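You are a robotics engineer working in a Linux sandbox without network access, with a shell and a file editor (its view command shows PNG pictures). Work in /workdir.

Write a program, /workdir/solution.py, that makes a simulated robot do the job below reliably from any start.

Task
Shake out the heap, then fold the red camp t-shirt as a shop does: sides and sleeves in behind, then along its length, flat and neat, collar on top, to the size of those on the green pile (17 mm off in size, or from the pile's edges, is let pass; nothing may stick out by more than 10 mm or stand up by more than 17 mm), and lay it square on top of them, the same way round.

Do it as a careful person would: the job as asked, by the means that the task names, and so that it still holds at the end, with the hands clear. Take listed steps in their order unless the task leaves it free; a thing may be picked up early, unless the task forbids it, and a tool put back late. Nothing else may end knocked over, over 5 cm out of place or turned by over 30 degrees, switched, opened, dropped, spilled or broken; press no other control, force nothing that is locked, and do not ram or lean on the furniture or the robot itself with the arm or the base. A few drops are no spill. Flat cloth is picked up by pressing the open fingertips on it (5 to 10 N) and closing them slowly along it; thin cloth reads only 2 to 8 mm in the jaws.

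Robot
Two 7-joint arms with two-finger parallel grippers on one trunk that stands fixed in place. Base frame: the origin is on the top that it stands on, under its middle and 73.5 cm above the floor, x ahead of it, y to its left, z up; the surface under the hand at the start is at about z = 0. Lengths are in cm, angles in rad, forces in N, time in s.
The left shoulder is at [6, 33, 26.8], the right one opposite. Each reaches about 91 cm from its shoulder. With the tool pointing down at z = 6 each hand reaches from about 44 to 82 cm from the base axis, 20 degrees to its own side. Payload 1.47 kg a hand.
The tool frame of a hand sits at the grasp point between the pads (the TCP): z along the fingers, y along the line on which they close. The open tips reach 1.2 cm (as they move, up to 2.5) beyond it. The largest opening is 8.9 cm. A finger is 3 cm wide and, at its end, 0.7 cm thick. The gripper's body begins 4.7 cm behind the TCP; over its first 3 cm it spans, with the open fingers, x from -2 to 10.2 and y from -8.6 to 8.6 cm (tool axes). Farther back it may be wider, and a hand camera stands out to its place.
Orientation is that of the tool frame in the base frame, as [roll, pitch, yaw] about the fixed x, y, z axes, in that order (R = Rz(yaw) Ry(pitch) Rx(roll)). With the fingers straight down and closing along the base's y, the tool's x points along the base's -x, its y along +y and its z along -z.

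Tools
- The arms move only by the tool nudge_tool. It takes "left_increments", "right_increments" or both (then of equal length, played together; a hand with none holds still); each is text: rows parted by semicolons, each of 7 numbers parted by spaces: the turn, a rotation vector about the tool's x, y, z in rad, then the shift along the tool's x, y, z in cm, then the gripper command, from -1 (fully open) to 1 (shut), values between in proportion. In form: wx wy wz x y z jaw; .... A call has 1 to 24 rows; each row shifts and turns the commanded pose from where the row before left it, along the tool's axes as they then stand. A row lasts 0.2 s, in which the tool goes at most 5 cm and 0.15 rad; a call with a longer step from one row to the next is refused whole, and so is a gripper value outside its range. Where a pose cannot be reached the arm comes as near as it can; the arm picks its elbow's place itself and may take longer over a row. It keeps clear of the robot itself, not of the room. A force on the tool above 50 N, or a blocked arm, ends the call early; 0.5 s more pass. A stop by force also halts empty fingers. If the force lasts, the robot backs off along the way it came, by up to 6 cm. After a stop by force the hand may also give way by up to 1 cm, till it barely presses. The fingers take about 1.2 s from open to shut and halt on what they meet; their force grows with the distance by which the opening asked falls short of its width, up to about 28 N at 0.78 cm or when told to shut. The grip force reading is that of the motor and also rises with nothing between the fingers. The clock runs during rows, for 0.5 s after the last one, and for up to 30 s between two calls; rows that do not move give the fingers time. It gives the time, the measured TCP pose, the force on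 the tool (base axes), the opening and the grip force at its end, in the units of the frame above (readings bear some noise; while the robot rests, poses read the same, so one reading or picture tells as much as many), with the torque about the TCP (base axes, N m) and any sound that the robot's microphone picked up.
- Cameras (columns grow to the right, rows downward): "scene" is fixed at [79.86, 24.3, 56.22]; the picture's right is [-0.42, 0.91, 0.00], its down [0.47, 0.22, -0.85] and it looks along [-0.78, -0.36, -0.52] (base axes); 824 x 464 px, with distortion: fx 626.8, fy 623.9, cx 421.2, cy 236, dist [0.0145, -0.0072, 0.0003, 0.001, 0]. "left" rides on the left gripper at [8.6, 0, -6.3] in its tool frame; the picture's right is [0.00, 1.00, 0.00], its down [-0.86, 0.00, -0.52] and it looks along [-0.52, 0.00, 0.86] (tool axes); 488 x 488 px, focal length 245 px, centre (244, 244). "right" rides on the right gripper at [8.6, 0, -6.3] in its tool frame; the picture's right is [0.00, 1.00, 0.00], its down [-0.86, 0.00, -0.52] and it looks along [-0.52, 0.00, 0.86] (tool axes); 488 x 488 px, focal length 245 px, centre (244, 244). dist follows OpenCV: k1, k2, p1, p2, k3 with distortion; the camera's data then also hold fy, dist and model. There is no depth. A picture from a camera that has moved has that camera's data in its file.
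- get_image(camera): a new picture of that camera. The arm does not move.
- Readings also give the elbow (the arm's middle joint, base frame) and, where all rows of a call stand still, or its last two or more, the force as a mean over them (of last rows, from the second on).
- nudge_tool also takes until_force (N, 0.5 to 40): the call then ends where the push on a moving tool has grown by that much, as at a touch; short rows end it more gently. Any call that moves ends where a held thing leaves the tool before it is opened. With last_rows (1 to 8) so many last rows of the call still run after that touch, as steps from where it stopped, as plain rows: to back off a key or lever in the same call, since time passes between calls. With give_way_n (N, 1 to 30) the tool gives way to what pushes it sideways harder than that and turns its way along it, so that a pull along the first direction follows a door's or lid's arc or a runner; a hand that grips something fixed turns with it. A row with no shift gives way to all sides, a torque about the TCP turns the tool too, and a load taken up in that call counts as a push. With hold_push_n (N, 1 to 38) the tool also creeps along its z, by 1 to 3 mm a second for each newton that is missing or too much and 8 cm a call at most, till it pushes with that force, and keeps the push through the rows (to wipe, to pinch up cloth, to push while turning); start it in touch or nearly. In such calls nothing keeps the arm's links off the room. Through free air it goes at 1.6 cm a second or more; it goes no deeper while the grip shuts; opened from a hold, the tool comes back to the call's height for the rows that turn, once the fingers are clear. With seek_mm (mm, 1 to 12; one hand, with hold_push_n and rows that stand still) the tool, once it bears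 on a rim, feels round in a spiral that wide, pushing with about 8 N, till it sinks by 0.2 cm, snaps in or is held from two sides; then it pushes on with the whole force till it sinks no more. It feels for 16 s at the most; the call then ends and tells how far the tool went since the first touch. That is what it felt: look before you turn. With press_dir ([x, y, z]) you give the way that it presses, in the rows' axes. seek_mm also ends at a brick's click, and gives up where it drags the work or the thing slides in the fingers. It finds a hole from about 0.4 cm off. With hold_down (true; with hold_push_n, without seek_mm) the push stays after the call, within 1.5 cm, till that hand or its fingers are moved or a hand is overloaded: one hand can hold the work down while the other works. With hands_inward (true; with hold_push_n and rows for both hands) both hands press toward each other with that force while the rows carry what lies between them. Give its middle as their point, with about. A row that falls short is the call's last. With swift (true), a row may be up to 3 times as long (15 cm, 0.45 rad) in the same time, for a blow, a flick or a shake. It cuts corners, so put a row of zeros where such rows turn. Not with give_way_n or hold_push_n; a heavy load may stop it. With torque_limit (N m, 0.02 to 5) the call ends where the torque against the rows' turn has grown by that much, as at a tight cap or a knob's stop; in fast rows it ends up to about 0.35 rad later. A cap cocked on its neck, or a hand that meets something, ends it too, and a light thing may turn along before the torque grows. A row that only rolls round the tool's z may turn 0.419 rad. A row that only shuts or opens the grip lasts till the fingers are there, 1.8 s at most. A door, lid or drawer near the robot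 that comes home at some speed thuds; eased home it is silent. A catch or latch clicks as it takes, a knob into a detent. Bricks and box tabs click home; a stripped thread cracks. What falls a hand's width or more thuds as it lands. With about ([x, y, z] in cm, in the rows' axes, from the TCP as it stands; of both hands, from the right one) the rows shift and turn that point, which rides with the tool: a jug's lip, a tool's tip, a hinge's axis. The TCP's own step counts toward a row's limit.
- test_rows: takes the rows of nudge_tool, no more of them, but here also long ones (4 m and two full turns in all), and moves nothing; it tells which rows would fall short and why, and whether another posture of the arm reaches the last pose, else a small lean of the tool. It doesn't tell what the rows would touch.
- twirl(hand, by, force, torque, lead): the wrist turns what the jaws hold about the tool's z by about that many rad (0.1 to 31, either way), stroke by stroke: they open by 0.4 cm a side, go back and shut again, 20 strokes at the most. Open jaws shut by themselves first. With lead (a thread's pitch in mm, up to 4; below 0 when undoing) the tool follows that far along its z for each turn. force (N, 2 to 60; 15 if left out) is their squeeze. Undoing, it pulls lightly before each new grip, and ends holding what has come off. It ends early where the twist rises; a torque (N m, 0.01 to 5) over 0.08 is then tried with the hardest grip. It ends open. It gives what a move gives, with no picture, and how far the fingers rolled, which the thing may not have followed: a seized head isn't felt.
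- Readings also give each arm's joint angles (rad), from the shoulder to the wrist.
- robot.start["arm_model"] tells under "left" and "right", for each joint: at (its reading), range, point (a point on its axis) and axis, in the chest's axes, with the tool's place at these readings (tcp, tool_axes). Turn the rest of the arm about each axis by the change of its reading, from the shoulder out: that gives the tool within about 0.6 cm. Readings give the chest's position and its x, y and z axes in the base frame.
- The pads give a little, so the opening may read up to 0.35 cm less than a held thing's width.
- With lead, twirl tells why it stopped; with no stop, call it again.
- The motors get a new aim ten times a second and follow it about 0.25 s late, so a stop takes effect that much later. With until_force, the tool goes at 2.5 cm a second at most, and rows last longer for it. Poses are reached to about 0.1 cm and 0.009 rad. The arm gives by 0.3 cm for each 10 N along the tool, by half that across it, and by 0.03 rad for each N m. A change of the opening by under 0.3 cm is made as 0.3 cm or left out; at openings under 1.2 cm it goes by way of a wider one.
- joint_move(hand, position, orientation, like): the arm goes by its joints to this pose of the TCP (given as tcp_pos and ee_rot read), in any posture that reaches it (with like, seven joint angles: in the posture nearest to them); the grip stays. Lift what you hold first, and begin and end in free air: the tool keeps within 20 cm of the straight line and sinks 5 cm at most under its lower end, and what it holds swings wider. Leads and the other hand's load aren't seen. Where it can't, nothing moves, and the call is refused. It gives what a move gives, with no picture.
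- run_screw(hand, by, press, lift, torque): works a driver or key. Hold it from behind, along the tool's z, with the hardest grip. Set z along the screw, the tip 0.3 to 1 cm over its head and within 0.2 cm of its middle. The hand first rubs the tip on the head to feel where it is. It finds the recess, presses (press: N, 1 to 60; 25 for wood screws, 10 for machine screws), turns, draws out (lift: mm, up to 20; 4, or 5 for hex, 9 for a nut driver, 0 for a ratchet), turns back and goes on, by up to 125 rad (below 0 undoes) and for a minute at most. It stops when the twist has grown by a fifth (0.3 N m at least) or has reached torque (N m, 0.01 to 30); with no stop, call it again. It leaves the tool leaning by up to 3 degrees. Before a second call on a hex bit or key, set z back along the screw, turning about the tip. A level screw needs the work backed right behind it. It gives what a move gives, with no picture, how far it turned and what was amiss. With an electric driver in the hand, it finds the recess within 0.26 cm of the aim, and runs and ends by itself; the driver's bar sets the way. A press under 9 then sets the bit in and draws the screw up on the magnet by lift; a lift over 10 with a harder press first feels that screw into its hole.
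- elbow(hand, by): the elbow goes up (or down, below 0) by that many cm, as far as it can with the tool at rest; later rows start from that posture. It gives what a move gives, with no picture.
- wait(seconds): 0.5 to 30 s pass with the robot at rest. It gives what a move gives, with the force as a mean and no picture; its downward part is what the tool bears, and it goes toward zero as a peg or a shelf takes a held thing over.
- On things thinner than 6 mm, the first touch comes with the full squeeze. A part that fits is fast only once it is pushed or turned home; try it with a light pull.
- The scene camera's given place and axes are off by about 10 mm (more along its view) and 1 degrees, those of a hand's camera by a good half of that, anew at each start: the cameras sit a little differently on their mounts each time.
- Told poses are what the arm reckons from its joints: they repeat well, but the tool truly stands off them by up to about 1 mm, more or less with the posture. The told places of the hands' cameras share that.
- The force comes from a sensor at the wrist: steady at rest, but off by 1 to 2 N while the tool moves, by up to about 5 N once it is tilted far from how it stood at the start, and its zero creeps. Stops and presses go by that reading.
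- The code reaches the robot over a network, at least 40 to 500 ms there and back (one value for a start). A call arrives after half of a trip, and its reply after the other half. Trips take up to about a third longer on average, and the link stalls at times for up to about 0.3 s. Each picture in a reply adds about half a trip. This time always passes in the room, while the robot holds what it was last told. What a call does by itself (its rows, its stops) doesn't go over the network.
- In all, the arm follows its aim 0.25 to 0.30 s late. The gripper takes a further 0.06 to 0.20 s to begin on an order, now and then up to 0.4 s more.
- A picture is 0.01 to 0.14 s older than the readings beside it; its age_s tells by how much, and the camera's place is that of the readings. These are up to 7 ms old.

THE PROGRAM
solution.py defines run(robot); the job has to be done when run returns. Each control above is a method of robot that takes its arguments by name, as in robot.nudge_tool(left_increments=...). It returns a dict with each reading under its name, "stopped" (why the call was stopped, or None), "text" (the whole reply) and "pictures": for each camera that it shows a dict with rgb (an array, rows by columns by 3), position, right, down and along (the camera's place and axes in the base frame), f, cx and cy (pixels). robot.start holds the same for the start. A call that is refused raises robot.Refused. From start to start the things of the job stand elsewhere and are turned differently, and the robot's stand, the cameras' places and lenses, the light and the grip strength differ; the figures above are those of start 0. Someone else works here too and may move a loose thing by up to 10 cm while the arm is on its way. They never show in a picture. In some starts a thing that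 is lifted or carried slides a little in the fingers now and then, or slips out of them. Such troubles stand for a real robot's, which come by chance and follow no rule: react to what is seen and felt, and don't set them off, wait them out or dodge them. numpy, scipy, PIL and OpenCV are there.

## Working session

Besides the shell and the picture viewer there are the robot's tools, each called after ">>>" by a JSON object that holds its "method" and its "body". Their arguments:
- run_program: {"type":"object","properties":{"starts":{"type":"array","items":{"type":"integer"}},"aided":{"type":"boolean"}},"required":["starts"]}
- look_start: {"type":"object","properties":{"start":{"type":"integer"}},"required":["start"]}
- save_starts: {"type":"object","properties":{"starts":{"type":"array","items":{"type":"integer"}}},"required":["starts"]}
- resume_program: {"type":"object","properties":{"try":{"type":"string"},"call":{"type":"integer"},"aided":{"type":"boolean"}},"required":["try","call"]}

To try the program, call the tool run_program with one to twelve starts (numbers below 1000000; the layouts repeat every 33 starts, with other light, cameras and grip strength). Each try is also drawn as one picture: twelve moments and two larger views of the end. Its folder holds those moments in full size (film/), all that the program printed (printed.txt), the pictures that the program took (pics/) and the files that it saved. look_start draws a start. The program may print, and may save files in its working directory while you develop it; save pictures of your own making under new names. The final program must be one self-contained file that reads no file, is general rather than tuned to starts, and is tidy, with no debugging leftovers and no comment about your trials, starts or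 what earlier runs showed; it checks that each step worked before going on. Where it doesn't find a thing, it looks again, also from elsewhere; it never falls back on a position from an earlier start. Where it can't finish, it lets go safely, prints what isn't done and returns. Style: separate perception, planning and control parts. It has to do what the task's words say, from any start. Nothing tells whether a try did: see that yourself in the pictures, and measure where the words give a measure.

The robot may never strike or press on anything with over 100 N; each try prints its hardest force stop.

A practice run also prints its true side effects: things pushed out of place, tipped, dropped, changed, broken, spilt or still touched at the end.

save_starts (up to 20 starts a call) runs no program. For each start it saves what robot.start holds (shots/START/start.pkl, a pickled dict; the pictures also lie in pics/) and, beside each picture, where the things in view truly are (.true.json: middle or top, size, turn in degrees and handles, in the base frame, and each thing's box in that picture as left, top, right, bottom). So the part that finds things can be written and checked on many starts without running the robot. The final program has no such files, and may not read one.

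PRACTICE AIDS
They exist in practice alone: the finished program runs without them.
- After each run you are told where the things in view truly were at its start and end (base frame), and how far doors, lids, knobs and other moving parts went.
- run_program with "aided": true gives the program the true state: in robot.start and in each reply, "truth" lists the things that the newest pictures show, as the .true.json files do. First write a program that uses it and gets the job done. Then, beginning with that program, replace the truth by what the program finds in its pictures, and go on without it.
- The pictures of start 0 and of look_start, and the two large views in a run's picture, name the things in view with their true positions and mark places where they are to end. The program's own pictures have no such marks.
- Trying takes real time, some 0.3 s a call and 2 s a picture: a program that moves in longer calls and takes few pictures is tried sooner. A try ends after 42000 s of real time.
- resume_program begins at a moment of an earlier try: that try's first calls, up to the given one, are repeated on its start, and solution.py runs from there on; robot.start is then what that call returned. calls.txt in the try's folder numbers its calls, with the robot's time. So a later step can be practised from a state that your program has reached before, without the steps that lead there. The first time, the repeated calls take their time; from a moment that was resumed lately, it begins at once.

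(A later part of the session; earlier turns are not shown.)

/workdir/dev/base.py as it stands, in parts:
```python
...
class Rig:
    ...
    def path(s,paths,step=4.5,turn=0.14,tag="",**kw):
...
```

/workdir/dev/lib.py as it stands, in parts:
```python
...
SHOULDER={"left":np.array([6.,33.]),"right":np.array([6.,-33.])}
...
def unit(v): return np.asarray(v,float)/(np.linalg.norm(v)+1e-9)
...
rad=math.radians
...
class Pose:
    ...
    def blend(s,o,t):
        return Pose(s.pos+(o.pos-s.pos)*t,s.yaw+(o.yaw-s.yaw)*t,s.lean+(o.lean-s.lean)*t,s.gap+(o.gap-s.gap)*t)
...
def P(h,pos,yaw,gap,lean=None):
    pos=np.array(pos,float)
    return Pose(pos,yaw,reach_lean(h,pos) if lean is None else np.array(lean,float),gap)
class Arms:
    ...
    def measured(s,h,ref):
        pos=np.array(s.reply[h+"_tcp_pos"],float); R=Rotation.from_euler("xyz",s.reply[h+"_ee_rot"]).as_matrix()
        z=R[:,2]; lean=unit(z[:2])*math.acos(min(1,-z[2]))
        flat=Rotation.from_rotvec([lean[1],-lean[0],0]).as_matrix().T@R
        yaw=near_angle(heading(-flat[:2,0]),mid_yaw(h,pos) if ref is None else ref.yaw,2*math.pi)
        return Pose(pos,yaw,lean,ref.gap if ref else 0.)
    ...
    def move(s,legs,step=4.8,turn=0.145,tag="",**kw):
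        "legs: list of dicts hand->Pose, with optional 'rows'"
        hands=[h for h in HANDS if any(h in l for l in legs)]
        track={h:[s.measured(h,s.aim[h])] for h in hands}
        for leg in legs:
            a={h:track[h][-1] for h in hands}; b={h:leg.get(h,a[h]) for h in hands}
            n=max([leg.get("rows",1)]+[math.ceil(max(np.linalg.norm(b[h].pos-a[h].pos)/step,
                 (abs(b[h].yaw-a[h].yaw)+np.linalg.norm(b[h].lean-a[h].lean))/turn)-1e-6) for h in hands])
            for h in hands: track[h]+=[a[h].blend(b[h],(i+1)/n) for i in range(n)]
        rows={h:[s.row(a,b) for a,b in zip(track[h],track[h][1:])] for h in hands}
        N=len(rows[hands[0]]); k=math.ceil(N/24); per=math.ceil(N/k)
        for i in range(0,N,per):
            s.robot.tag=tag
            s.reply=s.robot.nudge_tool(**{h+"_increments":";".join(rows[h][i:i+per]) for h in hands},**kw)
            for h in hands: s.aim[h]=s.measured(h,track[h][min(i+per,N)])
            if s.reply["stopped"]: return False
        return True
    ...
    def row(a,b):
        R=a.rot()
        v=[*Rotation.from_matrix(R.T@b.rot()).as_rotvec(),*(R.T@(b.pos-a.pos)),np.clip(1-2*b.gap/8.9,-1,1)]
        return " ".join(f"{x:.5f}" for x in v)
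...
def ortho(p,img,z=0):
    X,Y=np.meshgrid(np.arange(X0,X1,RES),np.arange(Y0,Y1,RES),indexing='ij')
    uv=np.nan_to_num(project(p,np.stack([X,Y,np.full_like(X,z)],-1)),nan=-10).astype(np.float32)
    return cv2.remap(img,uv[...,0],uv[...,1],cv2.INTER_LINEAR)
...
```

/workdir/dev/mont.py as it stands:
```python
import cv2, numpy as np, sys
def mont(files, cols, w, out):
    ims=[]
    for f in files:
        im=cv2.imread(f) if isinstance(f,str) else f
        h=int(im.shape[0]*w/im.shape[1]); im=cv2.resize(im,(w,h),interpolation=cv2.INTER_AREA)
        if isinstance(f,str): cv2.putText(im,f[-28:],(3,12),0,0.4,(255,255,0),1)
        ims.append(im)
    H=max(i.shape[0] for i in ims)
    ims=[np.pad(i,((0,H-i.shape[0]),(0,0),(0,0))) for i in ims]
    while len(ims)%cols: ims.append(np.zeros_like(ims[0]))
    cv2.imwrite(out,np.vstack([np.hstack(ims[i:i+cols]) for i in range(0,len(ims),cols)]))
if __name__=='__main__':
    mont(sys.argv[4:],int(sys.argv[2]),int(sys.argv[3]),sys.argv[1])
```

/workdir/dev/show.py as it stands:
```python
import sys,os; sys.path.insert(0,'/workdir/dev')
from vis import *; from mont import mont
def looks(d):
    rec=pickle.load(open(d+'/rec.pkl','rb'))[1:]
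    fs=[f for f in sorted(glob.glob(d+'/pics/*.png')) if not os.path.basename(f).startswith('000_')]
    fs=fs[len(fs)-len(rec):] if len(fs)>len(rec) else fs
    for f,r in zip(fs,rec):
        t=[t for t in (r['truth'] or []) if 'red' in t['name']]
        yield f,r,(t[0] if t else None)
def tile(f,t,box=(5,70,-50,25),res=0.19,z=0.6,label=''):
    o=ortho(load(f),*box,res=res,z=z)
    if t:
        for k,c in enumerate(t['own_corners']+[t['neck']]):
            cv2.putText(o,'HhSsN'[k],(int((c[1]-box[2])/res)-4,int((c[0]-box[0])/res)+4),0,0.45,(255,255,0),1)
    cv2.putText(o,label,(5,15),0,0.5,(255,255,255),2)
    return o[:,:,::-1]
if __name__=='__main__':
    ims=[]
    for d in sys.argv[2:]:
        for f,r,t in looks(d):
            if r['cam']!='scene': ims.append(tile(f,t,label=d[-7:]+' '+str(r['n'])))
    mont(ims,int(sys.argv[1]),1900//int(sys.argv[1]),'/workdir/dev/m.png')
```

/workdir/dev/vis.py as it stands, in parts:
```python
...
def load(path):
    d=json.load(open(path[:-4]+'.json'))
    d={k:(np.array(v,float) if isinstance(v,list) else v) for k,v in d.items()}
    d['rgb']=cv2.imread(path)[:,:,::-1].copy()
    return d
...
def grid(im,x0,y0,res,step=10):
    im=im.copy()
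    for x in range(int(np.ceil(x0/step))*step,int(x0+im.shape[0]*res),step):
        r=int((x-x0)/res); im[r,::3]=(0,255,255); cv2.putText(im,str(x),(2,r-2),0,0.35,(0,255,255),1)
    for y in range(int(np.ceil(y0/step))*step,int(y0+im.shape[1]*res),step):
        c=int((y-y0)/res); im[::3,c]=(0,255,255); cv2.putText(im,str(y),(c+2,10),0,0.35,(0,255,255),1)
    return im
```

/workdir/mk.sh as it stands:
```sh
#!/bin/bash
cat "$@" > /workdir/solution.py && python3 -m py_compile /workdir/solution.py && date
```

>>> {"method": "run_program", "body": {"starts": [0,2,3,4,12,14,15,18,20,25,30,31], "aided": true}}

```text
start 0: the program ran to its end; ended at 13 s after 12 calls; force stops 0; side effects: none; picture: runs/011_start0/film.png
truly, at the start (base frame, cm): red camp t-shirt middle [34.5, -2.2, 2.9], its own corners (two of the hem, then the upper outer ends) [[28.7, -1.1, 0.1], [34.9, 0.4, 0.1], [41.2, 3.5, 0.2], [28.9, -7.2, 0.1]], the middle of its top edge [40.3, -0.9, 1.7], 20% lying open; folded green t-shirt middle [35.6, 44.2, 4.0], turned 118.0 degrees; folded green t-shirt middle [36.0, 44.4, 1.9], turned 115.0 degrees; shirt board middle [36.0, 44.1, 0.5], turned 117.0 degrees
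truly, at the end (base frame, cm): red camp t-shirt middle [34.5, -2.2, 2.9], its own corners (two of the hem, then the upper outer ends) [[28.7, -1.1, 0.1], [34.9, 0.4, 0.1], [41.2, 3.5, 0.2], [28.9, -7.2, 0.1]], the middle of its top edge [40.3, -0.9, 1.7], 20% lying open; folded green t-shirt middle [35.6, 44.2, 4.0], turned 118.0 degrees

start 2: the program ran to its end; ended at 13 s after 12 calls; force stops 0; side effects: none; picture: runs/011_start2/film.png
truly, at the start (base frame, cm): red camp t-shirt middle [24.4, 7.3, 2.9], its own corners (two of the hem, then the upper outer ends) [[18.7, 8.7, 0.1], [25.0, 9.8, 0.1], [31.5, 12.6, 0.2], [18.6, 2.6, 0.1]], the middle of its top edge [30.3, 8.2, 1.7], 21% lying open; folded green t-shirt middle [34.3, 51.2, 4.0], turned 71.0 degrees; folded green t-shirt middle [34.4, 50.6, 1.9], turned 68.0 degrees; shirt board middle [34.4, 50.8, 0.5], turned 69.0 degrees
truly, at the end (base frame, cm): red camp t-shirt middle [24.4, 7.3, 2.9], its own corners (two of the hem, then the upper outer ends) [[18.7, 8.7, 0.1], [25.0, 9.8, 0.1], [31.5, 12.6, 0.2], [18.6, 2.6, 0.1]], the middle of its top edge [30.3, 8.2, 1.7], 21% lying open

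start 3: the program ran to its end; ended at 24 s after 13 calls; force stops 0; side effects: none; picture: runs/011_start3/film.png
truly, at the start (base frame, cm): red camp t-shirt middle [34.3, -10.0, 2.9], its own corners (two of the hem, then the upper outer ends) [[29.0, -7.4, 0.1], [35.4, -7.6, 0.1], [42.3, -6.3, 0.2], [27.5, -13.4, 0.1]], the middle of its top edge [40.2, -10.4, 1.7], 20% lying open; folded green t-shirt middle [40.4, 24.5, 4.0], turned 116.0 degrees; folded green t-shirt middle [40.7, 24.6, 1.9], turned 113.0 degrees; shirt board middle [40.8, 24.4, 0.5], turned 115.0 degrees
truly, at the end (base frame, cm): red camp t-shirt middle [34.3, -10.0, 2.9], its own corners (two of the hem, then the upper outer ends) [[29.0, -7.4, 0.1], [35.4, -7.6, 0.1], [42.3, -6.3, 0.2], [27.5, -13.4, 0.1]], the middle of its top edge [40.2, -10.4, 1.7], 20% lying open; folded green t-shirt middle [40.4, 24.5, 4.0], turned 116.0 degrees; folded green t-shirt middle [40.7, 24.6, 1.9], turned 113.0 degrees; shirt board middle [40.8, 24.4, 0.5], turned 115.0 degrees

start 4: the program ran to its end; ended at 15 s after 12 calls; force stops 0; side effects: none; picture: runs/011_start4/film.png
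truly, at the start (base frame, cm): red camp t-shirt middle [22.4, -2.4, 2.9], its own corners (two of the hem, then the upper outer ends) [[22.7, 3.5, 0.1], [25.0, -2.5, 0.1], [28.9, -8.3, 0.2], [16.6, 2.5, 0.1]], the middle of its top edge [24.4, -7.9, 1.7], 21% lying open; folded green t-shirt middle [53.6, 28.0, 4.0], turned 67.0 degrees; folded green t-shirt middle [53.6, 27.6, 1.9], turned 64.0 degrees; shirt board middle [53.8, 27.6, 0.5], turned 66.0 degrees
truly, at the end (base frame, cm): red camp t-shirt middle [22.4, -2.4, 2.9], its own corners (two of the hem, then the upper outer ends) [[22.7, 3.5, 0.1], [25.0, -2.5, 0.1], [28.9, -8.3, 0.2], [16.6, 2.5, 0.1]], the middle of its top edge [24.4, -7.9, 1.7], 21% lying open; folded green t-shirt middle [53.6, 28.0, 4.0], turned 67.0 degrees; folded green t-shirt middle [53.6, 27.6, 1.9], turned 64.0 degrees; shirt board middle [53.8, 27.6, 0.5], turned 66.0 degrees

start 12: the program ran to its end; ended at 23 s after 13 calls; force stops 0; side effects: none; picture: runs/011_start12/film.png
truly, at the start (base frame, cm): red camp t-shirt middle [30.2, -16.5, 2.9], its own corners (two of the hem, then the upper outer ends) [[25.1, -13.6, 0.1], [31.4, -14.2, 0.1], [38.4, -13.4, 0.2], [23.2, -19.4, 0.1]], the middle of its top edge [36.0, -17.3, 1.7], 21% lying open; folded green t-shirt middle [31.6, 12.1, 4.0], turned 112.0 degrees; folded green t-shirt middle [31.9, 11.8, 1.9], turned 110.0 degrees; shirt board middle [32.0, 11.9, 0.5], turned 111.0 degrees
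truly, at the end (base frame, cm): red camp t-shirt middle [30.2, -16.5, 2.9], its own corners (two of the hem, then the upper outer ends) [[25.1, -13.6, 0.1], [31.4, -14.2, 0.1], [38.4, -13.4, 0.2], [23.2, -19.4, 0.1]], the middle of its top edge [36.0, -17.3, 1.7], 21% lying open; folded green t-shirt middle [31.6, 12.1, 4.0], turned 112.0 degrees; folded green t-shirt middle [31.9, 11.8, 1.9], turned 110.0 degrees; shirt board middle [32.0, 11.9, 0.5], turned 111.0 degrees

start 14: the program ran to its end; ended at 14 s after 12 calls; force stops 0; side effects: none; picture: runs/011_start14/film.png
truly, at the start (base frame, cm): red camp t-shirt middle [37.1, 2.9, 2.9], its own corners (two of the hem, then the upper outer ends) [[31.3, 3.6, 0.1], [37.4, 5.5, 0.1], [43.5, 9.0, 0.1], [31.9, -2.5, 0.1]], the middle of its top edge [42.8, 4.5, 1.7], 21% lying open; folded green t-shirt middle [24.9, 25.0, 4.0], turned 148.0 degrees; folded green t-shirt middle [25.6, 24.4, 1.9], turned 145.0 degrees; shirt board middle [25.3, 25.1, 0.5], turned 147.0 degrees
truly, at the end (base frame, cm): red camp t-shirt middle [37.1, 2.9, 2.9], its own corners (two of the hem, then the upper outer ends) [[31.3, 3.6, 0.1], [37.4, 5.5, 0.1], [43.5, 9.0, 0.1], [31.9, -2.5, 0.1]], the middle of its top edge [42.8, 4.5, 1.7], 21% lying open; folded green t-shirt middle [24.9, 25.0, 4.0], turned 148.0 degrees; folded green t-shirt middle [25.6, 24.4, 1.9], turned 145.0 degrees; shirt board middle [25.3, 25.1, 0.5], turned 147.0 degrees

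start 15: the program ran to its end; ended at 13 s after 12 calls; force stops 0; side effects: none; picture: runs/011_start15/film.png
truly, at the start (base frame, cm): red camp t-shirt middle [46.1, -11.7, 2.9], its own corners (two of the hem, then the upper outer ends) [[40.6, -13.5, 0.1], [45.3, -9.3, 0.1], [49.4, -3.5, 0.2], [43.6, -18.8, 0.1]], the middle of its top edge [50.6, -7.9, 1.7], 20% lying open; folded green t-shirt middle [29.1, 14.4, 4.0], turned 128.0 degrees; folded green t-shirt middle [29.0, 14.7, 1.9], turned 125.0 degrees; shirt board middle [29.5, 14.3, 0.5], turned 127.0 degrees
truly, at the end (base frame, cm): red camp t-shirt middle [46.1, -11.7, 2.9], its own corners (two of the hem, then the upper outer ends) [[40.6, -13.5, 0.1], [45.3, -9.3, 0.1], [49.4, -3.5, 0.2], [43.6, -18.8, 0.1]], the middle of its top edge [50.6, -7.9, 1.7], 20% lying open; folded green t-shirt middle [29.1, 14.4, 4.0], turned 128.0 degrees; folded green t-shirt middle [29.0, 14.7, 1.9], turned 125.0 degrees; shirt board middle [29.5, 14.3, 0.5], turned 127.0 degrees

start 18: the program ran to its end; ended at 16 s after 13 calls; force stops 0; side effects: none; picture: runs/011_start18/film.png
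truly, at the start (base frame, cm): red camp t-shirt middle [22.6, -14.3, 2.9], its own corners (two of the hem, then the upper outer ends) [[19.0, -9.7, 0.1], [24.6, -12.7, 0.1], [31.4, -14.6, 0.2], [15.0, -14.4, 0.1]], the middle of its top edge [27.7, -17.3, 1.7], 21% lying open; folded green t-shirt middle [29.4, 25.9, 4.0], turned 105.0 degrees; folded green t-shirt middle [29.5, 25.0, 1.9], turned 102.0 degrees; shirt board middle [29.8, 25.7, 0.5], turned 104.0 degrees
truly, at the end (base frame, cm): red camp t-shirt middle [22.6, -14.3, 2.9], its own corners (two of the hem, then the upper outer ends) [[19.0, -9.7, 0.1], [24.6, -12.7, 0.1], [31.4, -14.6, 0.2], [15.0, -14.4, 0.1]], the middle of its top edge [27.7, -17.3, 1.7], 21% lying open; folded green t-shirt middle [29.4, 25.9, 4.0], turned 105.0 degrees; folded green t-shirt middle [29.5, 25.0, 1.9], turned 102.0 degrees; shirt board middle [29.8, 25.7, 0.5], turned 104.0 degrees

start 20: the program ran to its end; ended at 15 s after 12 calls; force stops 0; side effects: none; picture: runs/011_start20/film.png
truly, at the start (base frame, cm): red camp t-shirt middle [21.1, -5.6, 2.9], its own corners (two of the hem, then the upper outer ends) [[16.8, -1.6, 0.1], [22.8, -3.6, 0.1], [29.9, -4.3, 0.2], [13.7, -6.9, 0.1]], the middle of its top edge [26.7, -7.6, 1.7], 20% lying open; folded green t-shirt middle [29.0, 30.0, 4.0], turned 95.0 degrees; folded green t-shirt middle [28.9, 29.4, 1.9], turned 92.0 degrees; shirt board middle [29.3, 29.7, 0.5], turned 94.0 degrees
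truly, at the end (base frame, cm): red camp t-shirt middle [21.1, -5.6, 2.9], its own corners (two of the hem, then the upper outer ends) [[16.8, -1.6, 0.1], [22.8, -3.6, 0.1], [29.9, -4.3, 0.2], [13.7, -6.9, 0.1]], the middle of its top edge [26.7, -7.6, 1.7], 20% lying open; folded green t-shirt middle [29.0, 30.0, 4.0], turned 95.0 degrees; folded green t-shirt middle [28.9, 29.4, 1.9], turned 92.0 degrees; shirt board middle [29.3, 29.7, 0.5], turned 94.0 degrees

start 25: the program ran to its end; ended at 19 s after 13 calls; force stops 0; side effects: none; picture: runs/011_start25/film.png
truly, at the start (base frame, cm): red camp t-shirt middle [27.2, -12.3, 2.9], its own corners (two of the hem, then the upper outer ends) [[23.3, -8.0, 0.1], [29.1, -10.6, 0.1], [36.0, -12.0, 0.2], [19.7, -12.9, 0.1]], the middle of its top edge [32.5, -14.9, 1.7], 20% lying open; folded green t-shirt middle [28.3, 20.3, 4.0], turned 77.0 degrees; folded green t-shirt middle [28.5, 20.2, 1.9], turned 74.0 degrees; shirt board middle [28.5, 20.0, 0.5], turned 76.0 degrees
truly, at the end (base frame, cm): red camp t-shirt middle [27.2, -12.3, 2.9], its own corners (two of the hem, then the upper outer ends) [[23.3, -8.0, 0.1], [29.1, -10.6, 0.1], [36.0, -12.0, 0.2], [19.7, -12.9, 0.1]], the middle of its top edge [32.5, -14.9, 1.7], 20% lying open; folded green t-shirt middle [28.3, 20.3, 4.0], turned 77.0 degrees; folded green t-shirt middle [28.5, 20.2, 1.9], turned 74.0 degrees; shirt board middle [28.5, 20.0, 0.5], turned 76.0 degrees

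start 30: the program ran to its end; ended at 14 s after 12 calls; force stops 0; side effects: none; picture: runs/011_start30/film.png
truly, at the start (base frame, cm): red camp t-shirt middle [28.7, -1.7, 2.9], its own corners (two of the hem, then the upper outer ends) [[24.5, 2.5, 0.1], [30.5, 0.2, 0.1], [37.4, -0.7, 0.2], [21.2, -2.7, 0.1]], the middle of its top edge [34.1, -3.9, 1.7], 20% lying open; folded green t-shirt middle [32.7, 28.4, 4.0], turned 72.0 degrees; folded green t-shirt middle [32.9, 27.9, 1.9], turned 69.0 degrees; shirt board middle [32.9, 28.1, 0.5], turned 71.0 degrees
truly, at the end (base frame, cm): red camp t-shirt middle [28.7, -1.7, 2.9], its own corners (two of the hem, then the upper outer ends) [[24.5, 2.5, 0.1], [30.5, 0.2, 0.1], [37.4, -0.7, 0.2], [21.2, -2.7, 0.1]], the middle of its top edge [34.1, -3.9, 1.7], 20% lying open; folded green t-shirt middle [32.7, 28.4, 4.0], turned 72.0 degrees; folded green t-shirt middle [32.9, 27.9, 1.9], turned 69.0 degrees; shirt board middle [32.9, 28.1, 0.5], turned 71.0 degrees

start 31: the program ran to its end; ended at 16 s after 13 calls; force stops 0; side effects: none; picture: runs/011_start31/film.png
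truly, at the start (base frame, cm): red camp t-shirt middle [18.6, -10.9, 2.9], its own corners (two of the hem, then the upper outer ends) [[17.2, -5.2, 0.1], [21.2, -10.2, 0.1], [26.6, -14.6, 0.2], [11.7, -7.9, 0.1]], the middle of its top edge [22.2, -15.6, 1.7], 20% lying open; folded green t-shirt middle [57.3, 9.7, 4.0], turned 67.0 degrees
truly, at the end (base frame, cm): red camp t-shirt middle [18.6, -10.9, 2.9], its own corners (two of the hem, then the upper outer ends) [[17.2, -5.2, 0.1], [21.2, -10.2, 0.1], [26.6, -14.6, 0.2], [11.7, -7.9, 0.1]], the middle of its top edge [22.2, -15.6, 1.7], 20% lying open; folded green t-shirt middle [57.3, 9.7, 4.0], turned 67.0 degrees; folded green t-shirt middle [57.3, 9.3, 1.9], turned 65.0 degrees; shirt board middle [57.4, 9.3, 0.5], turned 66.0 degrees
```

```bash
cd /workdir; grep -v look runs/011_start12/log.txt | cut -c1-250; grep -h "reach\|STOP" runs/011_*/log.txt | cut -c1-300 | head; python3 dev/mont.py dev/m.png 4 420 $(ls runs/011_start12/pics/*.png | tail -8)  $(ls runs/011_start31/pics/*.png | tail -8)
```

```text
[1] survey t=4.3 real=3 | l [38.33, 18.95, 40.55] F[0.0, 0.0, 0.1] g8.88 e56 | r [34.12, -39.47, 38.61] F[0.0, -0.2, -0.5] g8.88 e54 
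[2] survey t=8.4 real=5 | l [30.77, 36.8, 47.83] F[0.0, -0.1, 0.0] g8.88 e53 | r [28.78, -36.76, 47.84] F[-0.6, -0.4, -0.6] g8.88 e52 
[5] survey t=12.7 real=10 | l [35.14, 22.01, 49.8] F[0.0, 0.0, 0.2] g8.88 e53 | r [35.07, -17.99, 49.87] F[-1.1, -0.9, -0.9] g8.88 e53 
[8] survey t=16.6 real=14 | l [21.24, 36.03, 51.81] F[0.0, -0.4, 0.1] g8.88 e48 | r [23.18, -31.97, 51.96] F[-1.1, -1.1, -1.1] g8.88 e49 
[11] survey t=21.7 real=18 | l [40.65, 17.19, 37.97] F[-0.3, -0.2, -0.1] g8.88 e48 | r [38.82, -13.37, 37.73] F[0.3, 0.5, 0.2] g8.88 e50 
```

View /workdir/dev/m.png

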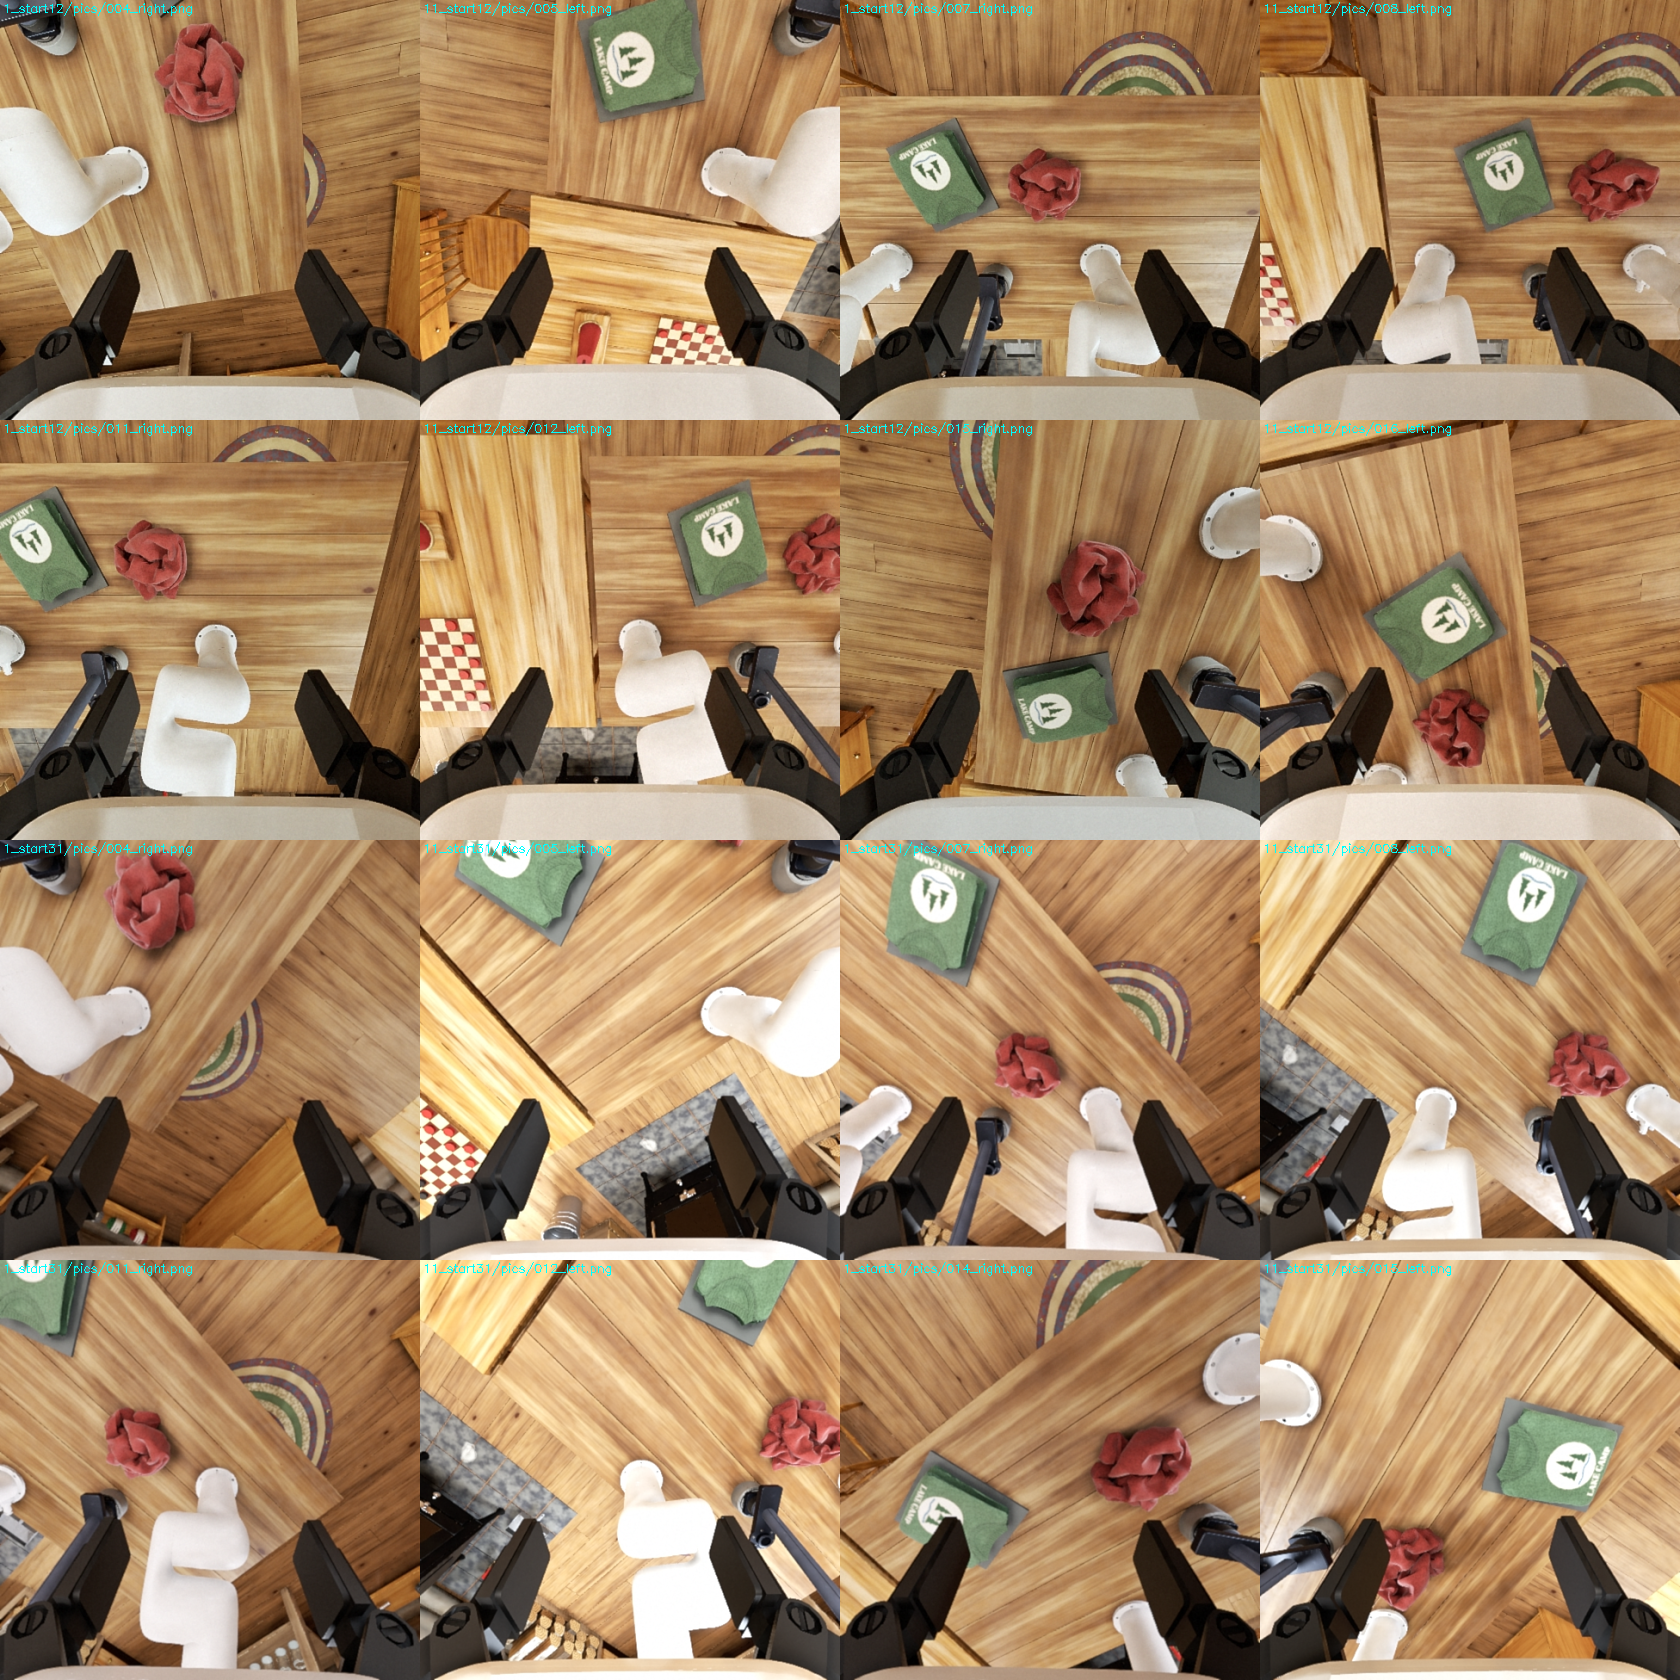

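```bash
cd /workdir; python3 - <<'E'
import sys; sys.path.insert(0,'dev')
from show import *
ims=[]
for s in [0,2,3,4,12,14,15,18,20,25,30,31]:
    fs=[f for f,r,t in looks(f'runs/011_start{s}')]
    box=(-10,80,-70,65); res=0.29
    acc=0;W=0
    for f in (fs[2],fs[3],fs[4],fs[5]):
        p=load(f); w=np.ones(p['rgb'].shape[:2],np.float32); w[285:]=0
        w=cv2.distanceTransform(np.pad(w,1).astype(np.uint8),cv2.DIST_L2,3)[1:-1,1:-1]**4
        o=ortho(p,*box,res=res).astype(float); ww=ortho(p,*box,res=res,img=w)[...,None]
        acc=acc+o*ww; W=W+ww
    im=grid((acc/(W+1e-6)).astype(np.uint8)[:,:,::-1],box[0],box[2],res); cv2.putText(im,str(s),(200,30),0,0.8,(255,255,255),2); ims.append(im)
mont(ims,4,466,'dev/m.png')
E
```

```text
(no output)
```

View /workdir/dev/m.png

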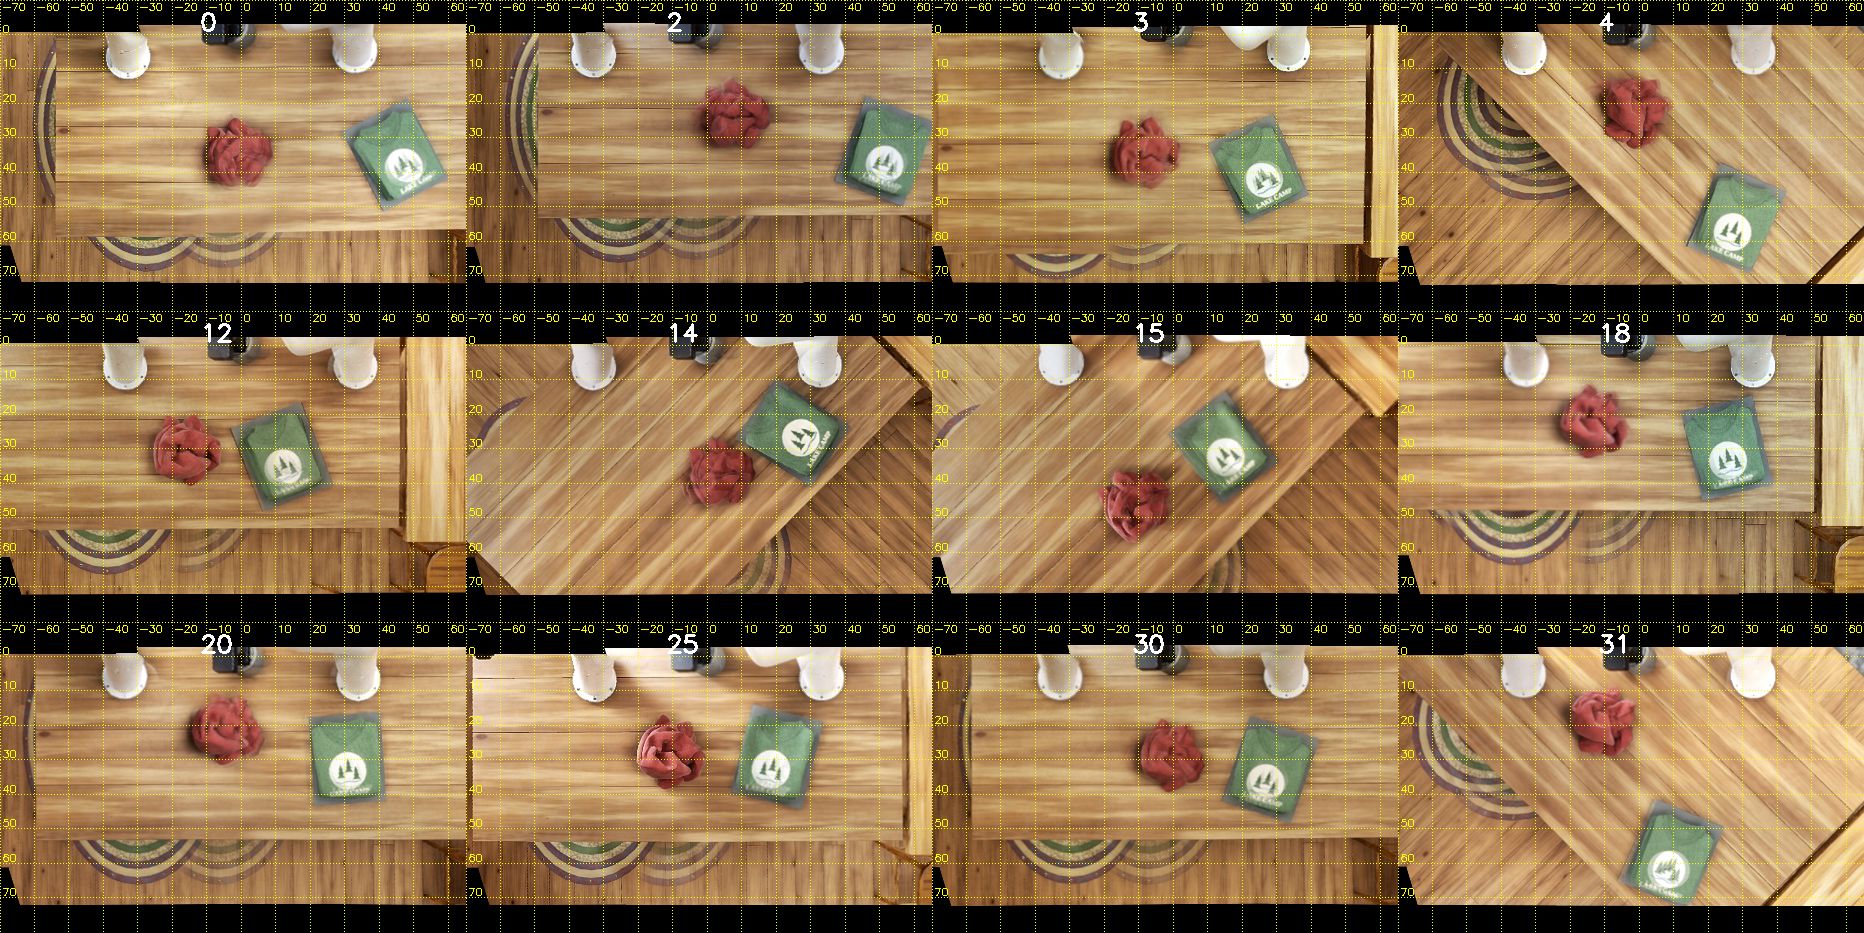

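```bash
cd /workdir; cat > dev/r1.py <<'E'
import re,json
def run(robot):
    A=Arms(robot); R,L="right","left"
    A.move([{R:P(R,[38,-25,25],rad(-180),3),L:P(L,[30,50,30],rad(200),3)}])
    out={}
    for lean in (0,20):
      for yaw in range(0,-361,-45):
        for y in range(-48,13,4):
            cur=A.measured(R,A.aim[R]); ps=[cur]
            xs=list(range(30,-6,-2))
            def at(x,z):
                d=unit(SHOULDER[R]-[x,y])
                return Pose(np.array([x,y,z],float),rad(yaw),d*rad(lean),3)
            a=at(32,10); ps+=[cur.blend(a,0.5),a]+[at(x,2.7) for x in xs]
            t=robot.test_rows(right_increments=";".join(A.row(p,q) for p,q in zip(ps,ps[1:])))
            out[f"{lean} {yaw} {y}"]=t["text"]
    json.dump(out,open("reach.json","w")); print({k:v for k,v in t.items() if k!="text"})
E
./mk.sh dev/lib.py dev/r1.py | tail -1; sed -i 's/s.robot.tag=tag/setattr(s.robot,"tag",tag) if type(s.robot).__name__=="Spy" else None/' dev/lib.py; ./mk.sh dev/lib.py dev/r1.py
```

```text
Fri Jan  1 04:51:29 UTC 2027
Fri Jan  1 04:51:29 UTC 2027
```

>>> {"method": "run_program", "body": {"starts": [29], "aided": true}}

```text
start 29: the program ran to its end; ended at 53 s after 290 calls; force stops 0; side effects: none; picture: runs/012_start29/film.png
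truly, at the start (base frame, cm): red camp t-shirt middle [50.3, 5.6, 2.9], its own corners (two of the hem, then the upper outer ends) [[44.6, 7.2, 0.1], [51.0, 8.1, 0.1], [57.6, 10.5, 0.2], [44.2, 1.1, 0.1]], the middle of its top edge [56.1, 6.2, 1.7], 20% lying open; folded green t-shirt middle [52.7, 46.8, 4.0], turned 78.0 degrees; folded green t-shirt middle [52.9, 46.8, 1.9], turned 75.0 degrees; shirt board middle [52.9, 46.5, 0.5], turned 77.0 degrees
truly, at the end (base frame, cm): red camp t-shirt middle [50.3, 5.6, 2.9], its own corners (two of the hem, then the upper outer ends) [[44.6, 7.2, 0.1], [51.0, 8.1, 0.1], [57.6, 10.5, 0.2], [44.2, 1.1, 0.1]], the middle of its top edge [56.1, 6.2, 1.7], 20% lying open; folded green t-shirt middle [52.7, 46.8, 4.0], turned 78.0 degrees; folded green t-shirt middle [52.9, 46.8, 1.9], turned 75.0 degrees; shirt board middle [52.9, 46.5, 0.5], turned 77.0 degrees
{'stopped': None, 'right hand would fall short': "row 2, 3, 4, 5, 6, 7, 8, 9, 10, 11, 12, 13, 14, 15, 16, 17, 18, 19, 20 (row 2: the arm would meet the robot's body; short by 5.7 cm and 0.436 rad; another posture of the arm reaches the last pose)", 'truth': [{'name': 'red camp t-shirt', 'centre': [50.3, 5.6, 2.9], 'corners': [[45.8, 15.1, 1.3], [41.3, -1.3, 0.2], [56.8, -1.4, 5.7], [59.4, 10.6, 0.8]], 'top_z': 9.2, 'own_corners': [[44.6, 7.2, 0.1], [51.0, 8.1, 0.1], [57.6, 10.5, 0.2], [44.2, 1.1, 0.1]], 'lies_open': 0.2, 'neck': [56.1, 6.2, 1.7]}, {'name': 'folded green t-shirt', 'centre': [52.7, 46.8, 4.0], 'size': [18.9, 22.9, 2.1], 'yaw': 78.0, 'tilt': 0, 'foot_top_z': [3.0, 5.1]}, {'name': 'folded green t-shirt', 'centre': [52.9, 46.8, 1.9], 'size': [18.9, 22.9, 2.1], 'yaw': 75.0, 'tilt': 0, 'foot_top_z': [0.7, 3.1]}, {'name': 'shirt board', 'centre':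 [52.9, 46.5, 0.5], 'size': [21.0, 26.0, 0.9], 'yaw': 77.0, 'tilt': 0, 'foot_top_z': [0.0, 0.9]}], 'pictures': {}}
```

```bash
cd /workdir; python3 - <<'E'
import json,re,glob
d=json.load(open(sorted(glob.glob('runs/*/reach.json'))[-1]))
for k in ('0 -180 -32','0 -180 0','0 -90 -16'): print(k,d[k][:700])
for lean in (0,20):
  print('lean',lean,'y:',*[f'{y:5d}' for y in range(-48,13,4)])
  for yaw in range(0,-361,-45):
    row=[]
    for y in range(-48,13,4):
        t=d[f'{lean} {yaw} {y}']; m=re.search(r'rows? (\d+)',t)
        row.append('   ok' if not m else f"{32-2*(int(m.group(1))-3):4d}"+('j' if 'joint' in t[:160] else 'c'))
    print(f'{yaw:9d}',*row)
E
```

```text
0 -180 -32 right hand would fall short: row 7, 8, 9, 10, 11, 12, 13, 14, 15, 16, 17, 18, 19, 20 (row 7: joint 4 at its end (1 is at the shoulder); short by 2.0 cm and 0.0 rad; no clear posture reaches the last pose from here)
0 -180 0 right hand would fall short: row 15, 16, 17, 18, 19, 20 (row 15: the arm would meet the robot's body; short by 1.3 cm and 0.0 rad; no clear posture reaches the last pose from here)
0 -90 -16 right hand would fall short: row 13, 14, 15, 16, 17, 18, 19, 20 (row 13: the arm would meet the robot's body; short by 0.9 cm and 0.0 rad; another posture of the arm reaches the last pose)
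lean 0 y:   -48   -44   -40   -36   -32   -28   -24   -20   -16   -12    -8    -4     0     4     8    12
        0   22j   22c   24c   24c   26c   24j   22c   18j   12c    ok    4c   12c   14c   12c    4c    ok
      -45   16c   22c   24c   24c   24j   24j   22c   18j   12c    ok   10c   10c   10c   10c    6c    ok
      -90   16c   20j   24c   24c   24j   24j   22c   18j   12c    4c    4c    8c   10c    8c    0c    ok
     -135   16c   20j   24c   24c   24j   24j   22c   18j   12c    ok    6c   10c   10c    6c    2c    ok
     -180   16c   20j   24c   24c   24j   24j   22c   20c   12c    ok    4c    8c    8c    8c    4c    ok
     -225   16c   20j   24c   24c   24j   24j   22c   20c   14c    ok    2c    6c   10c   10c    6c    ok
     -270   16c   20j   24c   24c   24j   24c   22c   20c   16j    2c    ok    8c   10c    8c    4c    4c
     -315   16c   20j   24j   24j   26c   26j   26c   22c   18c   18c   16c   10c   10c   10c   12c   18c
     -360   20c   24c   26j   28c   28c   28c   30c   32c   30c   26c   30c   34c   34c   34c   34c   34c
lean 20 y:   -48   -44   -40   -36   -32   -28   -24   -20   -16   -12    -8    -4     0     4     8    12
        0   16j   14j   16c   20c   22c   18c   14c    ok    ok    4c    6c   14c   12c    8c   12c   16c
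      -45    4j   16c   20c   18c   18c   18c   16c    ok    ok   10c   12c    8c   10c    8c   12c   16c
      -90    ok   12c   16c   20c   20c   18j    6c    ok    4c    6c    6c   10c   10c    8c   12c   16c
     -135    ok    4c   18c   18c   18j   14c   10c    ok    ok    2c    8c   10c    8c    6c   12c   16c
     -180    ok   10c   14c   16c   16c   18c   14c    ok    ok    4c    6c    8c    8c    8c   12c   16c
     -225    ok    ok   14c   16c   18c   18c   16c    ok    ok    2c    8c    8c   10c    8c   12c   16c
     -270    ok    ok   14c   20c   20c   18c   14c   10c    ok    2c    6c   10c   10c    8c   12c   16c
     -315    ok    ok   18c   18c   20c   20c   18c   14j   14j    4c    8c   10c   16c   18c   20c   22c
     -360    ok   12c   16c   20c   24c   24c   24c   22c   24c   32c   34c   34c   34c   34c   34c   34c
```

```bash
cd /workdir; python3 - <<'E'
import sys; sys.path.insert(0,'dev')
from show import *
ims=[]
for d,ns in (('runs/008_start8',(24,35)),('runs/008_start6',(24,)),('runs/010_start8',(30,))):
    for f,r,t in looks(d):
        if r['n'] in ns: ims.append(grid(tile(f,t,box=(10,60,-37,20),res=0.06,z=0.3,label=d[-7:]+' '+str(r['n'])),10,-37,0.06,5)); print(t['own_corners'],t['neck'])
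mont(ims,2,950,'dev/m.png')
E
```

```text
[[20.4, -36.5, 1.0], [36.3, -13.9, 1.4], [19.8, 15.3, 0.8], [47.1, -23.5, 0.8]] [40.6, 1.2, 0.2]
[[49.9, -26.5, 0.3], [52.9, 4.2, 1.2], [23.0, 17.5, 0.7], [20.3, -28.7, 1.2]] [31.3, -5.5, 0.7]
[[21.0, -34.9, 3.0], [32.6, -18.6, 0.2], [17.0, 6.5, 1.1], [48.8, -23.6, 0.5]] [38.8, -0.2, 0.3]
[[15.1, -26.9, 1.7], [13.7, 3.6, 1.4], [44.9, 8.2, 0.3], [45.1, -26.8, 0.1]] [54.4, -9.4, 0.3]
```

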